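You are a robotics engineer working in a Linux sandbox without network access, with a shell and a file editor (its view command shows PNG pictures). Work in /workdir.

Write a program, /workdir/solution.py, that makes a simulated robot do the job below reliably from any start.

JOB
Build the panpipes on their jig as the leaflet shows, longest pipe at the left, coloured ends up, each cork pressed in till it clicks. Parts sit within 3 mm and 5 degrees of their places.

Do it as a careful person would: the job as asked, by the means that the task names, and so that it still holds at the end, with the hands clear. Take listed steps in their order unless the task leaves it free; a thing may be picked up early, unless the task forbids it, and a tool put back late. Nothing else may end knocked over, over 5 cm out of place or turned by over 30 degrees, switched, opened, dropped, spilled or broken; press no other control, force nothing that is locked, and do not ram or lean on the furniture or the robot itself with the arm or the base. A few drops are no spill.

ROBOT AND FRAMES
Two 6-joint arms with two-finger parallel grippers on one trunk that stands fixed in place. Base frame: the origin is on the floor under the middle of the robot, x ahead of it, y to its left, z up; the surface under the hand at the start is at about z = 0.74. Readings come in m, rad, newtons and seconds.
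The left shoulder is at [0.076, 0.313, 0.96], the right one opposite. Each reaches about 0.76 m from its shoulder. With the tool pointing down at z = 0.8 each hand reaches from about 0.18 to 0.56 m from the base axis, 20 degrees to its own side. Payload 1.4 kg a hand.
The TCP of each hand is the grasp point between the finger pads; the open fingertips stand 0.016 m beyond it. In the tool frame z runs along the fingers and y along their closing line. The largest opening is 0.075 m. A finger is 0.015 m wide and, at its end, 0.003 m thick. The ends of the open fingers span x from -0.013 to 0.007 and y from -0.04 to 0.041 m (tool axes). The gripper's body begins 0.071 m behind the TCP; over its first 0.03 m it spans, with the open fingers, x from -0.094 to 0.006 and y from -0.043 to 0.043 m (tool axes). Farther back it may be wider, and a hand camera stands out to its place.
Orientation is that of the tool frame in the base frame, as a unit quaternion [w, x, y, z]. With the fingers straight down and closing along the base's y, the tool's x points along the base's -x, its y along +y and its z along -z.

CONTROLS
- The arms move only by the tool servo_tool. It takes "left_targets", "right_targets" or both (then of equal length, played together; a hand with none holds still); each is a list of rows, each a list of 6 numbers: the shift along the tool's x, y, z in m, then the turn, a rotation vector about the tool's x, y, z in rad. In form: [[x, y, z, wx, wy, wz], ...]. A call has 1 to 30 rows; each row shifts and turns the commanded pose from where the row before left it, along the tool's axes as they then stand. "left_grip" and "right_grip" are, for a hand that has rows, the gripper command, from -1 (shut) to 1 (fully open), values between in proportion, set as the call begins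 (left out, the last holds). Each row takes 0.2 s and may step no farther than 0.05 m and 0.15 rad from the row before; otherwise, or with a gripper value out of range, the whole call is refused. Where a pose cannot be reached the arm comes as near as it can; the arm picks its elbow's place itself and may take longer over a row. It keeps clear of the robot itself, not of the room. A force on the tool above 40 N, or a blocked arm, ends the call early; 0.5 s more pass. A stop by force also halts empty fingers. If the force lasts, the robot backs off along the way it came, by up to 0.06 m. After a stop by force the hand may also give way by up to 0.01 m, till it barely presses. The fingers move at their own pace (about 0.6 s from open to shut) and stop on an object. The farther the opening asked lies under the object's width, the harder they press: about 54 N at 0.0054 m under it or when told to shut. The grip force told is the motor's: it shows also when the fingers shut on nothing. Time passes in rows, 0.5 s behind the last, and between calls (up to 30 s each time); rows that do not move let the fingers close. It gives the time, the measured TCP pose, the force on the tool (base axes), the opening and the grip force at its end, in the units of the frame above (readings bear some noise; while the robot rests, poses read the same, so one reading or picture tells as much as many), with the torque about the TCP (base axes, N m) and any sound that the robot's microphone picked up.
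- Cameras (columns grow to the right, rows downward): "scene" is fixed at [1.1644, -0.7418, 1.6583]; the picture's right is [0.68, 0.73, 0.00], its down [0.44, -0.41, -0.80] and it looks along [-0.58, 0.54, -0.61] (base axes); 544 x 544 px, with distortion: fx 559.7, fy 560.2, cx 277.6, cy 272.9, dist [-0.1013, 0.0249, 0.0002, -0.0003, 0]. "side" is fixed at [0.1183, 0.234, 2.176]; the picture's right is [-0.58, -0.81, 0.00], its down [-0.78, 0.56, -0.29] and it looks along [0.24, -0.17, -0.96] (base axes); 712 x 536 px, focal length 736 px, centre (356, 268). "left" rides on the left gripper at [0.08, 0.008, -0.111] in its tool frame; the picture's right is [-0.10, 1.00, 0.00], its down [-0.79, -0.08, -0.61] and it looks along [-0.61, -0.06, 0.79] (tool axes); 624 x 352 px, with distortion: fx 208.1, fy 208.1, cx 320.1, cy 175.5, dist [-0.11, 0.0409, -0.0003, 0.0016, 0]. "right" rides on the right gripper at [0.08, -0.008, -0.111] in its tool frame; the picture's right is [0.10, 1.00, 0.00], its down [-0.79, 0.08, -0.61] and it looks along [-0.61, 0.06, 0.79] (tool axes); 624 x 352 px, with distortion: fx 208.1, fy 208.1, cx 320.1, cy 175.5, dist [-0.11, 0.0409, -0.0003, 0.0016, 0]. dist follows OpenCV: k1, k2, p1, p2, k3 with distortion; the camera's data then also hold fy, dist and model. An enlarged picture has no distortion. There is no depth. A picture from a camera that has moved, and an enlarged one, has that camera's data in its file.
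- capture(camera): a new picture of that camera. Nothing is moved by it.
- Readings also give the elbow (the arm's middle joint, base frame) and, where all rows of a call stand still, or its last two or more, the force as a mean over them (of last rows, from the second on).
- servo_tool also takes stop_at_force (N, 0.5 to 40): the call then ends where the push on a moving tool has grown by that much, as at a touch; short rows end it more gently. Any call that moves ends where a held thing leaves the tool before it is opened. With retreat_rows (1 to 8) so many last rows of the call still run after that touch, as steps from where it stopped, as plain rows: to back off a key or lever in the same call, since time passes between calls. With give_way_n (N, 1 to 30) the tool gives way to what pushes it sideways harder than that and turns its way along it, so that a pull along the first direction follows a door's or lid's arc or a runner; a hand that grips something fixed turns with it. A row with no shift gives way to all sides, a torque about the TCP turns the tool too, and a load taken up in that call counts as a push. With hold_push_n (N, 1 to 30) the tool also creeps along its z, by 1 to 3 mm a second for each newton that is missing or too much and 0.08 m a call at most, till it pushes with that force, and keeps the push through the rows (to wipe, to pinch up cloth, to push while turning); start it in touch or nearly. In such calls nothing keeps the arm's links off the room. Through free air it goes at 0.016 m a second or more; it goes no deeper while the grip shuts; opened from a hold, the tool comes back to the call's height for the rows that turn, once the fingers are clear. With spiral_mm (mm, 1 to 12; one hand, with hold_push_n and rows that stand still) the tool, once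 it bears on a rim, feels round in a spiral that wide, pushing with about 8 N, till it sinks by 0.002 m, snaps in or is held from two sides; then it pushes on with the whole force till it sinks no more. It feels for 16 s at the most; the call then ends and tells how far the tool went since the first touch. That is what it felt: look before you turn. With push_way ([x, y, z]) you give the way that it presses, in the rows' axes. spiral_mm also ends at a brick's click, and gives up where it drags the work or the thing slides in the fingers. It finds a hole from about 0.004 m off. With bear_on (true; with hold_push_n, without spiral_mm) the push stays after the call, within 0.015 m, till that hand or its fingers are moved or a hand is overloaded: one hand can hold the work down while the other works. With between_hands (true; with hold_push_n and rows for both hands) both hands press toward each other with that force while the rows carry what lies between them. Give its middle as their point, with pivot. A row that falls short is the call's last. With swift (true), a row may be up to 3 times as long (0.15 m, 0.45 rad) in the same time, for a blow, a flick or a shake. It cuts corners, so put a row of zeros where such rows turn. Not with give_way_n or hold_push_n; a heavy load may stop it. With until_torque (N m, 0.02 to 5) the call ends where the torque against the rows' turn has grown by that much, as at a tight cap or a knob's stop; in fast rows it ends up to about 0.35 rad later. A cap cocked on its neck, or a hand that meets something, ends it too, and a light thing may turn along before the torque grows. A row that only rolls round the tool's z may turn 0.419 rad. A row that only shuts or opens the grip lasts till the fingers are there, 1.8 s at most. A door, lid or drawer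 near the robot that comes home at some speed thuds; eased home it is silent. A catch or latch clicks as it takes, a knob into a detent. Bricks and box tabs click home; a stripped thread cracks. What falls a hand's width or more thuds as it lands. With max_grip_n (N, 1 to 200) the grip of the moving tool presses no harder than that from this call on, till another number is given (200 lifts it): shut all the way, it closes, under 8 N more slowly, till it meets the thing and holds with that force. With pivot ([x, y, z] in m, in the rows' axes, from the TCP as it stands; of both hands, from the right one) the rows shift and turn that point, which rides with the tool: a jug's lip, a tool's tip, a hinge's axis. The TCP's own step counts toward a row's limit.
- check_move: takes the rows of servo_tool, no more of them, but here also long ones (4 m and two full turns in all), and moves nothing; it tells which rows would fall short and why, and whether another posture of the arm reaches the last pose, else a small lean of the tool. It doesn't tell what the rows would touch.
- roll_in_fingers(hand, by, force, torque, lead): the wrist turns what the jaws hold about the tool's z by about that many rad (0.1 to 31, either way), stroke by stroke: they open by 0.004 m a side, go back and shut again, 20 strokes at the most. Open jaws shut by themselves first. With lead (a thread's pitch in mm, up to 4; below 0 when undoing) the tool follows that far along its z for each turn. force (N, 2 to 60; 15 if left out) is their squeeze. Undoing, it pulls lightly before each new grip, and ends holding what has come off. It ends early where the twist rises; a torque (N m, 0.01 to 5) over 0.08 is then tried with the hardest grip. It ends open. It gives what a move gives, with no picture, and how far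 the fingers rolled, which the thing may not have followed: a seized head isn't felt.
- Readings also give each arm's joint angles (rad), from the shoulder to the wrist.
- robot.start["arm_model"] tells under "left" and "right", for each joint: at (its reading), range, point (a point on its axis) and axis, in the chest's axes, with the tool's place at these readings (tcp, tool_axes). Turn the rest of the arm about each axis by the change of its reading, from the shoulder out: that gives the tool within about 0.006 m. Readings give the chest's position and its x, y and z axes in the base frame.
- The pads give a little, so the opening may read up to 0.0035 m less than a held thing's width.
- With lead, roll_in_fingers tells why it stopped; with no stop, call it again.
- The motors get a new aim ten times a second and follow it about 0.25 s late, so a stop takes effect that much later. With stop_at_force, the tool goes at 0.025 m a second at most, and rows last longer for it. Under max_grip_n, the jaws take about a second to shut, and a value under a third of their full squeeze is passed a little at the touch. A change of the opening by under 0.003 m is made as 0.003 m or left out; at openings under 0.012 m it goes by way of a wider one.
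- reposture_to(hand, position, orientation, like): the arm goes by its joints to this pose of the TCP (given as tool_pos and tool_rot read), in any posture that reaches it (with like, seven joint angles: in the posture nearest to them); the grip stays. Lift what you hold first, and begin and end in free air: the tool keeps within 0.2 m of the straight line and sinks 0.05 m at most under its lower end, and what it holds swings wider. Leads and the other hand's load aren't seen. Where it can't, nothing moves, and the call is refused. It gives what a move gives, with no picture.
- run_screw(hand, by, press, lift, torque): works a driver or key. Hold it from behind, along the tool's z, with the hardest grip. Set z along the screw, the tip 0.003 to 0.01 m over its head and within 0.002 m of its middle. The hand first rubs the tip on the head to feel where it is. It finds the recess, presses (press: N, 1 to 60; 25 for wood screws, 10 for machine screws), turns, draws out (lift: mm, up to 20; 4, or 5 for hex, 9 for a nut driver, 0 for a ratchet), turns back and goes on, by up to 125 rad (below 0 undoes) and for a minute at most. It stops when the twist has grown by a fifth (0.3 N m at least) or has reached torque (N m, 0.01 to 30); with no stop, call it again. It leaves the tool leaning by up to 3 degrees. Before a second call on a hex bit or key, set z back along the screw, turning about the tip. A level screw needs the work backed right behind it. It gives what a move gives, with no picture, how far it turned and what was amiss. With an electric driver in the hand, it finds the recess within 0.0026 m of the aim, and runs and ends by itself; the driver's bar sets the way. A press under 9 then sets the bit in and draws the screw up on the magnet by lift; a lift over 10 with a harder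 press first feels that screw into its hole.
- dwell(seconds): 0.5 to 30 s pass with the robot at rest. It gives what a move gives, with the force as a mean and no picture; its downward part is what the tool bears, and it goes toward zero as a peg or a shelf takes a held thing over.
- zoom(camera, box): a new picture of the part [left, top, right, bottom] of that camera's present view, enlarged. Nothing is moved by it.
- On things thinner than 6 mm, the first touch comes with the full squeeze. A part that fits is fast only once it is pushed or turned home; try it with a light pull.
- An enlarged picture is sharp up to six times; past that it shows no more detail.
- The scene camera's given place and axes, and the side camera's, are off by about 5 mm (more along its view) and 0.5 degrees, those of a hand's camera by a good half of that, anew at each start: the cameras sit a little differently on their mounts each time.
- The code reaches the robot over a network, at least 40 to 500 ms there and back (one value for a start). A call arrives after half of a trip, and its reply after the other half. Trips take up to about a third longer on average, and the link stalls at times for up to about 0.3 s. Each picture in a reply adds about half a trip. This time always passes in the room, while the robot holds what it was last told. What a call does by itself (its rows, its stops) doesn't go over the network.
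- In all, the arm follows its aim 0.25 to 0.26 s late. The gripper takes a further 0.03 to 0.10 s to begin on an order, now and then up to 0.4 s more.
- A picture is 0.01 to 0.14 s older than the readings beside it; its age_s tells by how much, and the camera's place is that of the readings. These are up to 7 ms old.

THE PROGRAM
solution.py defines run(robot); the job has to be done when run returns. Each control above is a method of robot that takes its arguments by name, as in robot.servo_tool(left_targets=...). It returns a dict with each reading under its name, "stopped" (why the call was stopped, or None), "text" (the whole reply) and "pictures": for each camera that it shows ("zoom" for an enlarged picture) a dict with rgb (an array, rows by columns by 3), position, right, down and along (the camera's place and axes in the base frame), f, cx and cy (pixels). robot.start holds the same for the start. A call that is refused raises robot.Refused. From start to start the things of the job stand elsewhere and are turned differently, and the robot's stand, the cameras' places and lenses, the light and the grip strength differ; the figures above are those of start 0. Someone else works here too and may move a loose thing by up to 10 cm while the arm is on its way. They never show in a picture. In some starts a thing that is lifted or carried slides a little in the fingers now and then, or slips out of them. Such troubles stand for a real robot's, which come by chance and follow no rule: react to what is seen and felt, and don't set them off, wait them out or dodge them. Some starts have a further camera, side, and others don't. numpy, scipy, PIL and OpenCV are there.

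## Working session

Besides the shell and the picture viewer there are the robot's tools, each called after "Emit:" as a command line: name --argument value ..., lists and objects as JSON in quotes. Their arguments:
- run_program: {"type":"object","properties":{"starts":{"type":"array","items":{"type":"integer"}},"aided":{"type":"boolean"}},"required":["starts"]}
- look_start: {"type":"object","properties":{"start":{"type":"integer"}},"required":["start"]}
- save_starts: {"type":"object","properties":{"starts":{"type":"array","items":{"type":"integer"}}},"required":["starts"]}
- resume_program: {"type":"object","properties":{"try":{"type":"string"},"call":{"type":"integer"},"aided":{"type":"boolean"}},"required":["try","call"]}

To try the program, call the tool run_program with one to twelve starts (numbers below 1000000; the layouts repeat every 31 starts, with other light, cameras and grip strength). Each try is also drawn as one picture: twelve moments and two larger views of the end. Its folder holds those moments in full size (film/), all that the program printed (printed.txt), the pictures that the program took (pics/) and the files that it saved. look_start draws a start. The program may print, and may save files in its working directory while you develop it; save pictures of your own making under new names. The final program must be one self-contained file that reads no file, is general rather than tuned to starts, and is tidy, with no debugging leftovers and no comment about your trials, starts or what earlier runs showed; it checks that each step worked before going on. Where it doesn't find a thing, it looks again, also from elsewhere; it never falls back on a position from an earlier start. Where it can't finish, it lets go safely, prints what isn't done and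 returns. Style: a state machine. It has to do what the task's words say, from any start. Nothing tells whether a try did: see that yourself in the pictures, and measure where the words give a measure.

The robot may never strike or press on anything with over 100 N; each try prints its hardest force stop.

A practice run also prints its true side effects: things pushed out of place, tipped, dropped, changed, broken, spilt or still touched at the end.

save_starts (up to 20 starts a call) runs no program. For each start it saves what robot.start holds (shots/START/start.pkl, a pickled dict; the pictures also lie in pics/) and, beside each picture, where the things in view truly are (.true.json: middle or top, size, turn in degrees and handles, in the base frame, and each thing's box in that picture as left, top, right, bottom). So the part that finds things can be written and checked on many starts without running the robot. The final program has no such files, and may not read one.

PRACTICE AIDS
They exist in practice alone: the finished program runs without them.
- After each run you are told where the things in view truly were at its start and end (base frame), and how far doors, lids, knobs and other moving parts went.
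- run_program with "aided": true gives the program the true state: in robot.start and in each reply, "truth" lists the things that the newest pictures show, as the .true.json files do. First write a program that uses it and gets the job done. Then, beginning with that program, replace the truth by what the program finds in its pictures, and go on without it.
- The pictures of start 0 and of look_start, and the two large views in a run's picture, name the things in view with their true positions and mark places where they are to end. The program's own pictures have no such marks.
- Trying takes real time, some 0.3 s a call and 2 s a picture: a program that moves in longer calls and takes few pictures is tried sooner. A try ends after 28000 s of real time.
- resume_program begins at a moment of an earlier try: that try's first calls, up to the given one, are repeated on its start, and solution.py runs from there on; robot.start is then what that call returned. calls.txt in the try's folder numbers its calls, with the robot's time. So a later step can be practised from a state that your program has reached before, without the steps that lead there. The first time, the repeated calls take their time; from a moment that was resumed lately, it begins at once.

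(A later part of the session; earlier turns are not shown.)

```bash
cd /workdir && cat src/75_world.py src/78_moves.py src/90_run.py; cat debug.py restore.py scenes.py plantest.py
```

```text
# ---------------------------------------------------------------- the table and what is seen on it

ON_TABLE = spread((40, 40, 0.15), (0.08, 0.08, 8))
SEATED = spread((0.35, 0.35, 0.15), (0.25, 0.25, 0.1))
BAD_FIT, GOOD_FIT, SURE_FIT = 0.35, 0.55, 0.7


def around(point, margin):
    """The region (x0, x1, y0, y1) round a point."""
    return point[0] - margin, point[0] + margin, point[1] - margin, point[1] + margin


def corners_of(region, height=0.0):
    return np.array(list(itertools.product(region[:2], region[2:], (TABLE, TABLE + height))))


class World:
    """The arms and the things, with the means to find and to measure them."""

    def __init__(self, robot):
        self.belief = Belief()
        self.left, self.right = self.arms = [Arm(robot, hand, self.belief) for hand in HANDS]
        self.jig = Thing("jig", JIG, flat_stances(range(-24, 25, 4)))
        self.stand = Thing("pipe stand", STAND, flat_stances(range(-88, 89, 4)))
        self.block = Thing("cork block", BLOCK, flat_stances(range(-44, 45, 4)))
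        self.leaflet = Thing("leaflet", LEAFLET, flat_stances(range(-28, 29, 4), spins(EY, LEAFLET_LEAN)), 0.008)
        self.plain, self.strap = new_band("plain band", PLAIN_BAND), new_band("strap band", STRAP_BAND)
        self.pipes, self.corks = [new_pipe(k) for k in range(8)], [new_cork() for _ in range(8)]
        self.parts = [self.plain] + self.pipes + [self.strap] + self.corks
        self.things = [self.jig, self.stand, self.block, self.leaflet] + self.parts

        pegs = [(0, peg_offset(k), JIG_TOP) for k in range(8)]
        self.stand_pegs = [socket(self.stand, (x, y, STAND_TOP), STAND_PEG) for x, y in STAND_PEGS]
        self.jig_pegs = [socket(self.jig, peg, PEG_TOP - JIG_TOP) for peg in pegs]
        self.holes = [socket(self.block, (x, y, BLOCK_TOP), CORK_STEM, CORK_STEM) for x, y in BLOCK_HOLES]
        self.mouths = [socket(pipe, (0, 0, length), CORK_STEM, CORK_STEM, True) for pipe, length in zip(self.pipes, PIPE_LENGTHS)]
        self.homes = {pipe: socket(self.jig, peg, PEG_TOP - JIG_TOP, final=True) for pipe, peg in zip(self.pipes, pegs)}
        self.homes.update({self.plain: band_pocket(self.jig), self.strap: strap_posts(self.jig)})
        for pipe, peg in zip(self.pipes, self.stand_pegs):
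            self.seat(pipe, peg)

    def other(self, arm):
        return self.right if arm is self.left else self.left

    def bodies(self, *without):
        return [(t.shape, t.pose) for t in self.things if t.known and t not in without]

    def space(self, arm, gap=None, without=(), alone=False):
        """The arm's free space as things are, or alone: with the other arm out of the way and no load."""
        bodies = self.bodies(arm.load, *without) + [(TRUNK, np.eye(4))] + ([] if alone else self.other(arm).bodies())
        carried = (arm.load.shape, arm.load.local) if arm.load and not alone else None
        return Space(arm.hand, arm.chain.q - arm.chain.read_q, bodies, arm.gap if gap is None else int(gap), carried)

    def put(self, thing, parent, local, cov):
        thing.parent, thing.local, thing.berth = parent, local, None
        self.belief.restart(thing, cov)

    def put_on_table(self, thing, T, cov=ON_TABLE):
        self.put(thing, None, T, carry_spread(cov, pose(T[:3, :3].T)))

    def seat(self, part, berth):
        self.put(part, berth.base, berth.seat, SEATED)
        part.berth = berth

    def forget(self, thing):
        if thing.known:
            thing.last_seen = thing.middle
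        thing.parent = thing.local = thing.berth = None

    def is_free(self, berth):
        """Whether a peg or a hole is known and has no round part in it."""
        return berth.base.known and not any(p.parent is berth.base and p.known and norm(p.local[:3, 3] - berth.seat[:3, 3]) < 0.008
                                            for p in self.pipes + self.corks)

    def looks_of(self, thing):
        """The shape by which a thing is seen, and the bodies that may hide it."""
        if thing is not self.stand:
            return thing.shape, self.bodies(thing)
        riders = [k for k, pipe in enumerate(self.pipes) if pipe.berth is self.stand_pegs[k]]
        return make_stand(tuple(riders)), self.bodies(thing, *[self.pipes[k] for k in riders])

    def doubt(self, view, frame, shape):
        """How a frame's pose in a view depends on the errors, and its covariance with the picture's own."""
        slopes, cov = self.belief.relation(frame, view.update().frame)
        middle = (shape.low + shape.high) / 2
        blur = 0.06 + 0.15 * norm(apply(frame.pose, middle) - view.pose[:3, 3]) / view.f / MM
        turn = blur * MM / norm(shape.high - middle) / DEG
        return slopes, cov + carry_spread(spread(blur, turn), shift(middle))

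    def picture(self, arm, points, margin=0.01):
        return arm.picture(points, margin, lambda: [(hand_shape(arm.gap), arm.pose)] + self.other(arm).bodies(fine=True))

    def measure(self, view, thing, least=GOOD_FIT):
        """Fit a known thing in a view, and believe the fit if it is good."""
        return self.fit_frame(view, thing, *self.looks_of(thing), least)

    def fit_frame(self, view, frame, shape, others, least):
        slopes, cov = self.doubt(view, frame, shape)
        fit = search(shape, frame.pose, [view], cov, others)
        fit.accepted = fit.reaches(least)
        if fit:
            self.belief.absorb(slopes, cov, to_step(inv(frame.pose) @ fit.pose), fit.cov)
        return fit

    def measure_all(self, view, things):
        """Measure things that stand still. If none of them is where it should be, doubt the arm's reading."""
        fits = [self.measure(view, thing) for thing in things if thing.known]
        if not any(fits) and any(fit.seen > 4 * ENOUGH_SEEN for fit in fits):
            self.belief.loosen(view.frame.parent.parent, 9 * Arm.PLAY)
            for thing in things:
                if thing.known:
                    self.measure(view, thing)

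    def follow(self, views, thing, slacks):
        """Measure a thing that may have moved by one of the slacks. Tells whether the views agree on where it is."""
        shape, others = self.looks_of(thing)
        slopes, cov = [self.doubt(view, thing, shape) for view in views][0]
        best, used = search(shape, thing.pose, views, cov, others), None
        for slack in slacks:
            if best.share < (0.93 if slack is slacks[0] else 0.8):
                moved = search(shape, thing.pose, views, cov + slack, others)
                if moved.reaches(max(GOOD_FIT, best.share + 0.05)):
                    best, used = moved, slack
        if used is not None:
            self.belief.loosen(thing, used)
            self.belief.absorb(slopes, cov + used, to_step(inv(thing.pose) @ best.pose), 4 * best.cov)
        fits = [self.measure(view, thing) for view in views]
        return any(fits) and not any(fit.seen > ENOUGH_SEEN and fit.share < BAD_FIT for fit in fits)

    def landmarks(self, berth):
        """The things that show where a berth is."""
        if berth.base in (self.stand, self.block):
            return [berth.base]
        near = [part for part in self.pipes + self.corks if part.placed and norm((part.middle - berth.pose[:3, 3])[:2]) < 0.03]
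        return [self.jig] + ([pipe for pipe in self.pipes if pipe.placed] if berth is self.homes[self.strap] else near)

    def measure_fingers(self, view, arm):
        bare = copy.copy(view)
        bare.blinds = list
        return self.fit_frame(bare, arm.tool, hand_shape(arm.gap), self.bodies(), SURE_FIT)

    def find(self, view, thing, region):
        """Look for a thing that rests on the table somewhere in the region."""
        shape, others = self.looks_of(thing)
        middle, trials = (shape.low + shape.high) / 2, []
        for T in sweep(shape, thing.stances, [view.update()], region, thing.step, 4, others):
            self.put_on_table(thing, T)
            cov = self.doubt(view, thing, shape)[1]
            across = linalg.null_space((middle - apply(inv(T), view.pose[:3, 3]))[None]).T @ adjoint(shift(-middle))[:3]
            near = cov - cov @ across.T @ np.linalg.inv(across @ cov @ across.T + thing.step ** 2 * np.eye(2)) @ across @ cov
            rough = search(shape, T, [view], near, others)
            trials.append((refine(shape, rough.pose, [view], cov, others, anchor=T, widths=(1.2, 0.9)), T))
        thing.local = None
        trials = [(fit, T) for fit, T in trials if gaps_to(shape, fit.pose[None], others)[0] > -OVERLAP]
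        fit, T = max(trials, key=lambda trial: trial[0].merit, default=(Fit(None, None), None))
        if fit.merit < GOOD_FIT:
            return False
        self.put_on_table(thing, T)
        slopes, cov = self.doubt(view, thing, shape)
        self.belief.absorb(slopes, cov, to_step(inv(T) @ fit.pose), fit.cov)
        return True

    def locate(self, view, things, region):
        """Look for those of some like things that aren't known: on the free pegs or in the free holes, and on the table."""
        missing = [thing for thing in things if not thing.known]
        berths = self.holes if things[0] in self.corks else self.stand_pegs + self.jig_pegs if things[0] in self.pipes else ()
        for berth in berths:
            if missing and self.is_free(berth):
                self.seat(missing[0], berth)
                if self.measure(view, missing[0], least=SURE_FIT):
                    missing.pop(0)
                else:
                    missing[0].parent = missing[0].local = missing[0].berth = None
        return all(self.find(view, thing, region) for thing in missing)

    def vantage(self, arm, points, subjects=(), distance=0.2, across=None):
        """A free pose from which the arm's camera sees the points; if given, across the line of sight from there."""
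        count, target = 2500, points.mean(0)
        heading = yaw_of(target - arm_base(arm.hand)) + RANDOM.uniform(-110, 110, count) * DEG
        dip, off, roll = (RANDOM.uniform(low, high, count) * DEG for low, high in ((12, 80), (8, 20), (-50, 50)))
        away = distance * RANDOM.uniform(0.9, 2.0, count)
        sight = spins(EZ, heading) @ spins(EY, dip)
        poses = sight @ spins(EX, roll) @ spins(EY, off - np.pi / 2) @ pose(TOOL_DOWN)
        eyes = target - away[:, None] * sight[:, :3, 0]
        poses[:, :3, 3] = eyes - poses[:, :3, :3] @ arm.camera.local[:3, 3]
        costs = self.space(arm).cost(poses, (0,), wanted=FAR, least=0.018) + 3 * away / distance
        if across is not None:
            costs += 8 * (sight[:, :3, 0] @ unit(target - across)) ** 2
        others = self.bodies(*subjects) + self.other(arm).bodies(fine=True)
        best = [k for k in np.argsort(costs)[:120] if np.isfinite(costs[k])]
        if not best:
            raise Mishap(f"the {arm.hand} arm finds no place to look from")
        return poses[min(best, key=lambda k: costs[k] + 8 * hidden(points, eyes[k], others, 2 * MM).mean())]


# ---------------------------------------------------------------- choosing moves

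Move = collections.namedtuple("Move", "cost arm part hold grips berth")
NO_MOVE = Move(np.inf, *[None] * 5)
PICK_PLAY, RELEASE_PLAY = 9, 6
PICK_RISES, EASY, DETOUR_PRICE = (0, 0.02, 0.045), 4.5, 2.0
PUT_DOWN_AREA = (0.27, 0.55, -0.32, 0.36)


def cheapest(moves):
    return min([NO_MOVE] + moves, key=lambda move: move.cost)


def handling(world, arm, part, grips, poses, rises, usable=True):
    """For each of the part's poses and each usable grip: the least cost of holding it there, and the hold that has it."""
    holds = grips.holds
    costs = np.full((len(poses),) + holds.shape[:2], np.inf)
    usable = np.broadcast_to(usable, len(holds))
    space = world.space(arm, grips.width + (PICK_PLAY + RELEASE_PLAY) / 2, [part], alone=True)
    costs[:, usable] = space.cost(np.array(poses)[:, None, None] @ holds[usable], rises)
    return costs.min(-1), holds[np.arange(len(holds)), costs.argmin(-1)]


def picks(world, part):
    """For each arm and kind of grip: the costs of taking the part where it is, and the holds."""
    for arm, grips in itertools.product(world.arms, part.grips):
        costs, holds = handling(world, arm, part, grips, [part.pose], part.berth.rises if part.berth else PICK_RISES)
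        yield arm, grips, costs[0] + grips.prices, holds[0]


def placings(world, part, berth):
    """For each arm: the costs of putting the part into the berth, by grip."""
    return {arm: handling(world, arm, part, part.grips[0], [berth.pose], berth.rises)[0][0] for arm in world.arms}


def spare_berths(world, part, count):
    """Free pegs for a pipe, and places on the table with room round them."""
    berths = [peg for peg in world.stand_pegs + world.jig_pegs if part in world.pipes and world.is_free(peg)]
    places = RANDOM.uniform(PUT_DOWN_AREA[::2] + (-np.pi,), PUT_DOWN_AREA[1::2] + (np.pi,), (40 * count, 3))
    poses = np.array([flat_pose(x, y, 0, yaw) @ part.stances[0] for x, y, yaw in places])
    roomy = poses[gaps_to(part.shape, poses, world.bodies(part) + [(TRUNK, np.eye(4))]) > 0.022]
    return berths + [Berth(None, T) for T in roomy[:count]]


def detour(world, part, ways, ends):
    """The best first move to a spare berth, from where the part can be put in at the costs ends."""
    best, main = NO_MOVE, part.grips[0]
    ways = [way for way in ways if np.isfinite(way[2]).any()]
    for _ in range(8 if ways else 0):
        berths = spare_berths(world, part, 24)
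        poses, rises = [berth.pose for berth in berths], max(berth.rises for berth in berths)
        onward = np.min([(handling(world, arm, part, main, poses, rises, np.isfinite(end))[0] + end + main.prices).min(1)
                         for arm, end in ends.items()], 0)
        for arm, grips, costs, holds in ways:
            total = handling(world, arm, part, grips, poses, rises, np.isfinite(costs))[0] + costs + np.minimum(onward, 30)[:, None]
            k, j = np.unravel_index(total.argmin(), total.shape)
            best = cheapest([best, Move(total[k, j] + DETOUR_PRICE, arm, part, holds[j], grips, berths[k])])
        if best.cost < EASY + DETOUR_PRICE:
            break
    return best


def plan_move(world, parts, berth):
    """The best move that brings one of these like parts into the berth, or on its way there."""
    ends = placings(world, parts[0], berth)
    ways = {part: list(picks(world, part)) for part in parts}
    direct = [Move((costs + ends[arm]).min(), arm, part, holds[(costs + ends[arm]).argmin()], grips, berth)
              for part in parts for arm, grips, costs, holds in ways[part] if grips is part.grips[0]]
    best = cheapest(direct)
    if best.cost > EASY:
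        handiest = min(parts, key=lambda part: min(way[2].min() for way in ways[part]))
        best = cheapest([best, detour(world, handiest, ways[handiest], ends)])
    return best


def plan_press(world, cork):
    """The arm, its pose on the cork and the point of its shut fingertips that press with the least leverage on the wrist."""
    stances = list(itertools.product(range(-180, 180, 10), range(-20, 21, 5), range(-5, 41, 5)))
    poses = np.array([pose(tool_rotation(heading * DEG, tilt * DEG, lean * DEG)) for heading, lean, tilt in stances])
    points = np.array([(np.interp(tilt, (-3, 3), (FINGER_BACK, FINGER_FRONT)), 0, TIP) for _, _, tilt in stances]) * MM
    top = apply(cork.pose, EZ * CORK_HEAD * MM)
    poses[:, :3, 3] = top - apply(poses, points[:, None])[:, 0]
    options = []
    for arm in world.arms:
        levers = point_slopes(link_poses(arm.hand, joint_angles(arm.hand, poses)[0]), top)[:, 3:, 2]
        costs = world.space(arm, 0, [cork], alone=True).cost(poses, (0, 0.02)) + np.linalg.norm(levers, axis=1) / 0.02
        options.append((costs.min(), arm, inv(cork.pose) @ poses[costs.argmin()], points[costs.argmin()]))
    return min(options, key=lambda option: option[0])


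def run(robot):
    job = Job(robot)
    while job.state:
        job.advance()
    undone = job.undone()
    print(f"Not finished ({job.trouble}): " + "; ".join(undone) if undone else "The panpipes are built.")


# ================= development hooks (not part of the final program)
import time as _time, pickle as _pickle, os as _os, builtins as _b, traceback as _tb
np.set_printoptions(precision=2, suppress=True, linewidth=200)
DBG = dict(n=0, view=None, items=[], notes=[], calls=0, t0=_time.time(), log=[], events=[])
_log = open('log.txt', 'w')
def print(*a):
    _log.write(' '.join(str(x) for x in a) + '\n'); _log.flush()
def mm(v): return np.round(np.asarray(v) * 1000, 1)
def fmt(step): return '[' + ' '.join(f'{v:.1f}' for v in np.r_[step[:3] / MM, step[3:] / DEG]) + ']'
def desc(T): return f"h{yaw_of(np.cross(T[:3,1],EZ))/DEG:.0f}/t{np.arccos(np.clip(-T[2,2],-1,1))/DEG:.0f}"
def _flush():
    view = DBG['view']
    if view is None: return
    im = view.rgb[:, :, ::-1].copy()
    for pixels, good in DBG['items']:
        q = np.round(pixels).astype(int); im[q[:, 1], q[:, 0]] = (0, 255, 0) if good else (0, 0, 255)
    for k, t in enumerate([f"#{view.number}"] + DBG['notes']):
        cv2.putText(im, t, (3, 12 + 12 * k), 0, 0.38, (0, 0, 0), 3); cv2.putText(im, t, (3, 12 + 12 * k), 0, 0.38, (255, 255, 255), 1)
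    cv2.imwrite(f"o{view.number:04d}.jpg", im, [1, 85])
def _note(view, name, shape, fit, good, others, before=None):
    if DBG['view'] is None or DBG['view'].rgb is not view.rgb: DBG.update(view=view, items=[], notes=[])
    if fit is None or fit.seen == 0: return
    DBG['items'].append((Outline(view, shape, fit.pose, others, limit=3000).pixels, good))
    step = fmt(to_step(inv(before) @ fit.pose)) if before is not None else ''
    step += ' sd' + fmt(np.sqrt(np.diag(fit.cov)))
    DBG['notes'].append(f"{name} {fit.share:.2f}/{fit.seen:.0f}")
    if (name != 'fingers' or not good) and not (name == 'cork' and fit.share < 0.3 and DBG['job'].state in ('count_corks', 'search')): print(f"   #{view.number} {name} {fit.share:.2f}/{fit.seen:.0f} {'' if good else 'BAD '}{step}")
    _flush()
def _hook():
    picture, fit_frame, find, servo, reaches, advance, line, watch = Arm.picture, World.fit_frame, World.find, Arm.servo, Fit.reaches, Job.advance, Arm.line, Job.watch
    def reaches2(self, *a): DBG['fit'] = self; return reaches(self, *a)
    def picture2(self, *a, **k):
        view = picture(self, *a, **k); DBG['calls'] += 1; view.number = DBG['calls']; return view
    def fit_frame2(self, view, frame, shape, others, *a, **k):
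        frozen = copy.copy(view.update()); before = frame.pose
        good = fit_frame(self, view, frame, shape, others, *a, **k)
        _note(frozen, getattr(frame, 'name', 'fingers'), shape, DBG['fit'], good, others, before); return good
    def find2(self, view, thing, *a, **k):
        frozen = copy.copy(view.update()); shape, others = self.looks_of(thing); t = _time.time()
        good = find(self, view, thing, *a, **k)
        _note(frozen, 'find ' + thing.name, shape, DBG['fit'], good, others)
        if good: print('      at', mm(thing.middle), f'yaw {yaw_of(thing.pose[:3, 2 if thing in self.corks + self.pipes else 0]) / DEG:.0f} {_time.time() - t:.1f}s')
        return good
    def servo2(self, aims, *a, **k):
        before = self.reply
        try: servo(self, aims, *a, **k)
        finally:
            if self.reply is not before:
                DBG['calls'] += 1
                DBG['log'].append(dict(n=DBG['calls'], hand=self.hand, aim=self.aim, read=self.read, rows=len(aims), how=k, force=self.force, torque=np.array(self.reply[self.hand + '_ft_torque']), joints=self.reply[self.hand + '_joint angles'], gap=self.gap, clock=self.reply['clock'], true=self.pose, stopped=self.reply['stopped'], lead=self.lead.copy(), state=DBG['job'].state))
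                odd = [l for l in self.reply['text'].splitlines() if not l.startswith(('clock', 'left', 'right', 'chest'))]
                if odd: print('   call', DBG['calls'], 'TEXT', odd, {k: v for k, v in self.reply.items() if not k.startswith(('clock', 'left', 'right', 'chest', 'text', 'pictures'))})
                job = DBG['job']
                if job.state == 'press' and self.force[2] > 2: print('     press', DBG['calls'], 'at', mm(self.pose[:3, 3]), 'force', self.force, 'lag', (joint_angles(self.hand, self.aim)[0] - self.chain.read_q) / DEG)
    def line2(self, T, stride=0.008, point=(0, 0, 0), **k):
        line(self, T, stride, point, **k); job = DBG['job']
        if job.state in ('insert', 'grasp', 'approach', 'press'):
            h = f"h={(T @ job.move.part.local)[2, 3] / MM - job.seat_pose()[2, 3] / MM:.1f}" if job.state == 'insert' else ''
            print('    ', DBG['calls'], 'line', h, 'err', mm(apply(self.pose, point) - apply(T, point)), 'turn', rot_vector(self.pose[:3, :3] @ T[:3, :3].T) / DEG, 'F', self.force, 'gap', self.gap)
    def watch2(self, passage):
        watch(self, passage); m = self.marks(passage)
        print(f'  gate {passage.height / MM:.0f}: part vs seat', mm(apply(self.move.part.pose, m) - apply(self.seat_pose(), m)).ravel(), 'turn', rot_vector(self.move.part.pose[:3, :3] @ self.seat_pose()[:3, :3].T) / DEG)
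    def advance2(self):
        DBG['job'] = self; state, mishaps = self.state, self.mishaps
        if state in ('choose', 'carry', 'insert', 'press', 'recover'): checkpoint(self)
        print(f"== {state} (call {DBG['calls']}, {_time.time() - DBG['t0']:.0f}s)")
        advance(self)
        if self.mishaps > mishaps: print('!! MISHAP', self.trouble); DBG['events'].append(f"{DBG['calls']} {state}: {self.trouble[:90]}")
        if self.state == 'search': DBG['events'].append(f"{DBG['calls']} search {self.sought.name}")
        if self.state == 'approach':
            m = self.move; print(f"## {m.part.name} at {mm(m.part.middle)} cost {m.cost:.1f} {m.arm.hand} w{m.width:.0f} {desc(m.part.pose @ m.hold)} -> {m.berth.base.name if m.berth.base else 'table'} {mm(m.berth.pose[:3, 3])} {'' if m.berth.final else 'DETOUR'}")
        if state == 'carry' and self.state == 'insert': print('   holding', desc(self.move.arm.pose), 'watcher at', mm(self.world.other(self.move.arm).camera.pose[:3, 3]))
        if state == 'release' and self.move.part.berth: print('   sits', mm(misplacement(self.move.part, self.move.part.berth)[0]))
        if globals().get('STOP') and STOP(self): checkpoint(self); self.state = None
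    Arm.picture, World.fit_frame, World.find, Arm.servo, Fit.reaches, Job.advance, Arm.line, Job.watch = picture2, fit_frame2, find2, servo2, reaches2, advance2, line2, watch2
_hook()
def _named():
    named = {k: v for k, v in globals().items() if isinstance(v, Shape) or isinstance(v, type) and v.__module__ == Shape.__module__ or k in ('Move', 'Gate')}
    named.update({f'pipe{k}': v for k, v in enumerate(PIPES)})
    return named
def checkpoint(job):
    ids = {id(v): k for k, v in _named().items()}; robot = job.world.left.robot
    class P(_pickle.Pickler):
        def persistent_id(self, o):
            if o is robot: return 'robot'
            if o is job.refused: return 'refused'
            if isinstance(o, View): return 'lens' + ('left' if o is job.world.left.lens else 'right')
            if isinstance(o, dict) and 'pictures' in o and o['pictures']: return ('reply', {k: v for k, v in o.items() if k != 'pictures'})
            if isinstance(o, Grips): return 'grips'
            return ids.get(id(o))
    with open(f"ck{DBG['calls']:04d}.pkl", 'wb') as f: P(f).dump((job, DBG['calls']))
    if not _os.path.exists('lens.pkl'): _pickle.dump({'lens' + a.hand: {k: v for k, v in vars(a.lens).items() if k != 'rgb'} for a in job.world.arms}, open('lens.pkl', 'wb'))
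RESTORE
_run = run
def run(robot):
    try:
        if globals().get('RESUME'):
            job = restore(RESUME, robot)
            while job.state: job.advance()
            print(job.trouble, job.undone())
        else: _run(robot)
    except Exception: print(_tb.format_exc()); _b.print(_tb.format_exc()[-600:])
    finally:
        _pickle.dump(DBG['log'], open('log.pkl', 'wb'))
        _b.print(f"calls {DBG['calls']} real {_time.time() - DBG['t0']:.0f}s cpu {_time.process_time():.0f}s open {len(DBG['job'].open_steps())} clicked {sum(c.clicked for c in DBG['job'].world.corks)}", *DBG['events'][:14], sep='\n')
def restore(path, robot):
    import pickle, os
    named = {k: v for k, v in globals().items() if isinstance(v, (Shape, type))}
    named.update({f'pipe{k}': v for k, v in enumerate(PIPES)}); named.update(robot=robot, refused=getattr(robot, 'Refused', KeyError), grips=None)
    for k, v in pickle.load(open(os.path.dirname(path) + '/lens.pkl', 'rb')).items(): named[k] = View.__new__(View); vars(named[k]).update(v)
    class U(pickle.Unpickler):
        def persistent_load(self, k): return k[1] if isinstance(k, tuple) else named[k]
    job, calls = U(open(path, 'rb')).load(); w = job.world
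    if 'DBG' in globals(): DBG['calls'] = calls
    for part, fresh in zip(w.parts, [new_band('', PLAIN_BAND)] + [new_pipe(k) for k in range(8)] + [new_band('', STRAP_BAND)] + [new_cork()] * 8): part.grips = fresh.grips
    return job
from dev import *
class R: pass
def survey_run(s): return f'/workdir/runs/{17 if s==0 else 18 if s<13 else 20 if s<22 else 21:03d}_start{s}'
def scene(s):
    job=restore(sorted(glob.glob(survey_run(s)+'/ck*.pkl'))[-1],R()); return job
def truth(s): return list({json.dumps(t['centre']):t for c in glob.glob(f'/workdir/shots/{s}/pics/*.true.json') for t in json.load(open(c))['things']}.values())
def desc(T): return f"h{yaw_of(np.cross(T[:3,1],EZ))/DEG:.0f}/t{np.arccos(np.clip(-T[2,2],-1,1))/DEG:.0f}"
def fixed_scene(s):
    """survey scene, with wrong finds put right from the truth"""
    job=scene(s); w=job.world; tr=truth(s)
    if s==20: w.put_on_table(w.strap,flat_pose(0.322,-0.055,0.748,(-107+90)*DEG))
    if not w.leaflet.known: w.put_on_table(w.leaflet,flat_pose({17:.80,18:.75,27:.70,29:.73}[s],0.08,TABLE,0)@spins(EY,LEAFLET_LEAN))
    for k,c in enumerate(w.corks):
        if c.known and any(d.known and norm(d.middle-c.middle)<0.017 for d in w.corks[:k]) or c.known and c.berth is None and BLOCK.distance(apply(inv(w.block.pose),c.middle[None]))[0]<0.006: w.forget(c)
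    for t in tr:
        if 'cork' in t['name'] and t['tilt']>45 and min(norm(c.middle-t['centre']) for c in w.corks if c.known)>0.028:
            free=[c for c in w.corks if not c.known]
            if free: w.put_on_table(free[0],flat_pose(*t['centre'][:2],TABLE,t['yaw']*DEG)@ON_SIDE)
    return job
from scenes import *
if __name__=='__main__':
  corder=[int(c) for c in sys.argv[3]]
  for s in range(int(sys.argv[1]),int(sys.argv[2])):
    t0=time.time(); job=fixed_scene(s); w=job.world; out=[]; n=sum(c.known for c in w.corks)
    steps=[(p,b,p[0].name[:6].replace(' ','')) for p,b in job.steps[:10]]+[(w.corks,w.mouths[k],f'c{k}') for k in (corder if n==8 else corder[:n//2]+corder[n//2-n:])]
    legs=0
    for parts,berth,name in steps:
        for leg in range(4):
            loose=[p for p in parts if p.known and not p.placed]
            m=plan_move(w,loose,berth)
            if not np.isfinite(m.cost):
                out.append(f'{name}:NONE@{np.round(loose[0].middle[:2],2)}'); w.seat(loose[0],berth); break
            legs+=1
            if m.cost>(3.5 if m.berth.final else 7) or leg>1 or len(sys.argv)>4: out.append(f"{name}:{m.cost:.1f}{m.arm.hand[0]}{m.width:.0f}{desc(m.part.pose@m.hold)}"+('' if m.berth.final else '>'+(m.berth.base.name[:4] if m.berth.base else 'T')))
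            if m.berth.base: w.seat(m.part,m.berth)
            else: w.put_on_table(m.part,m.berth.seat)
            if m.berth.final: break
    print(s,f'{time.time()-t0:.0f}s +{legs-len(steps)}',' '.join(out),flush=True)
```

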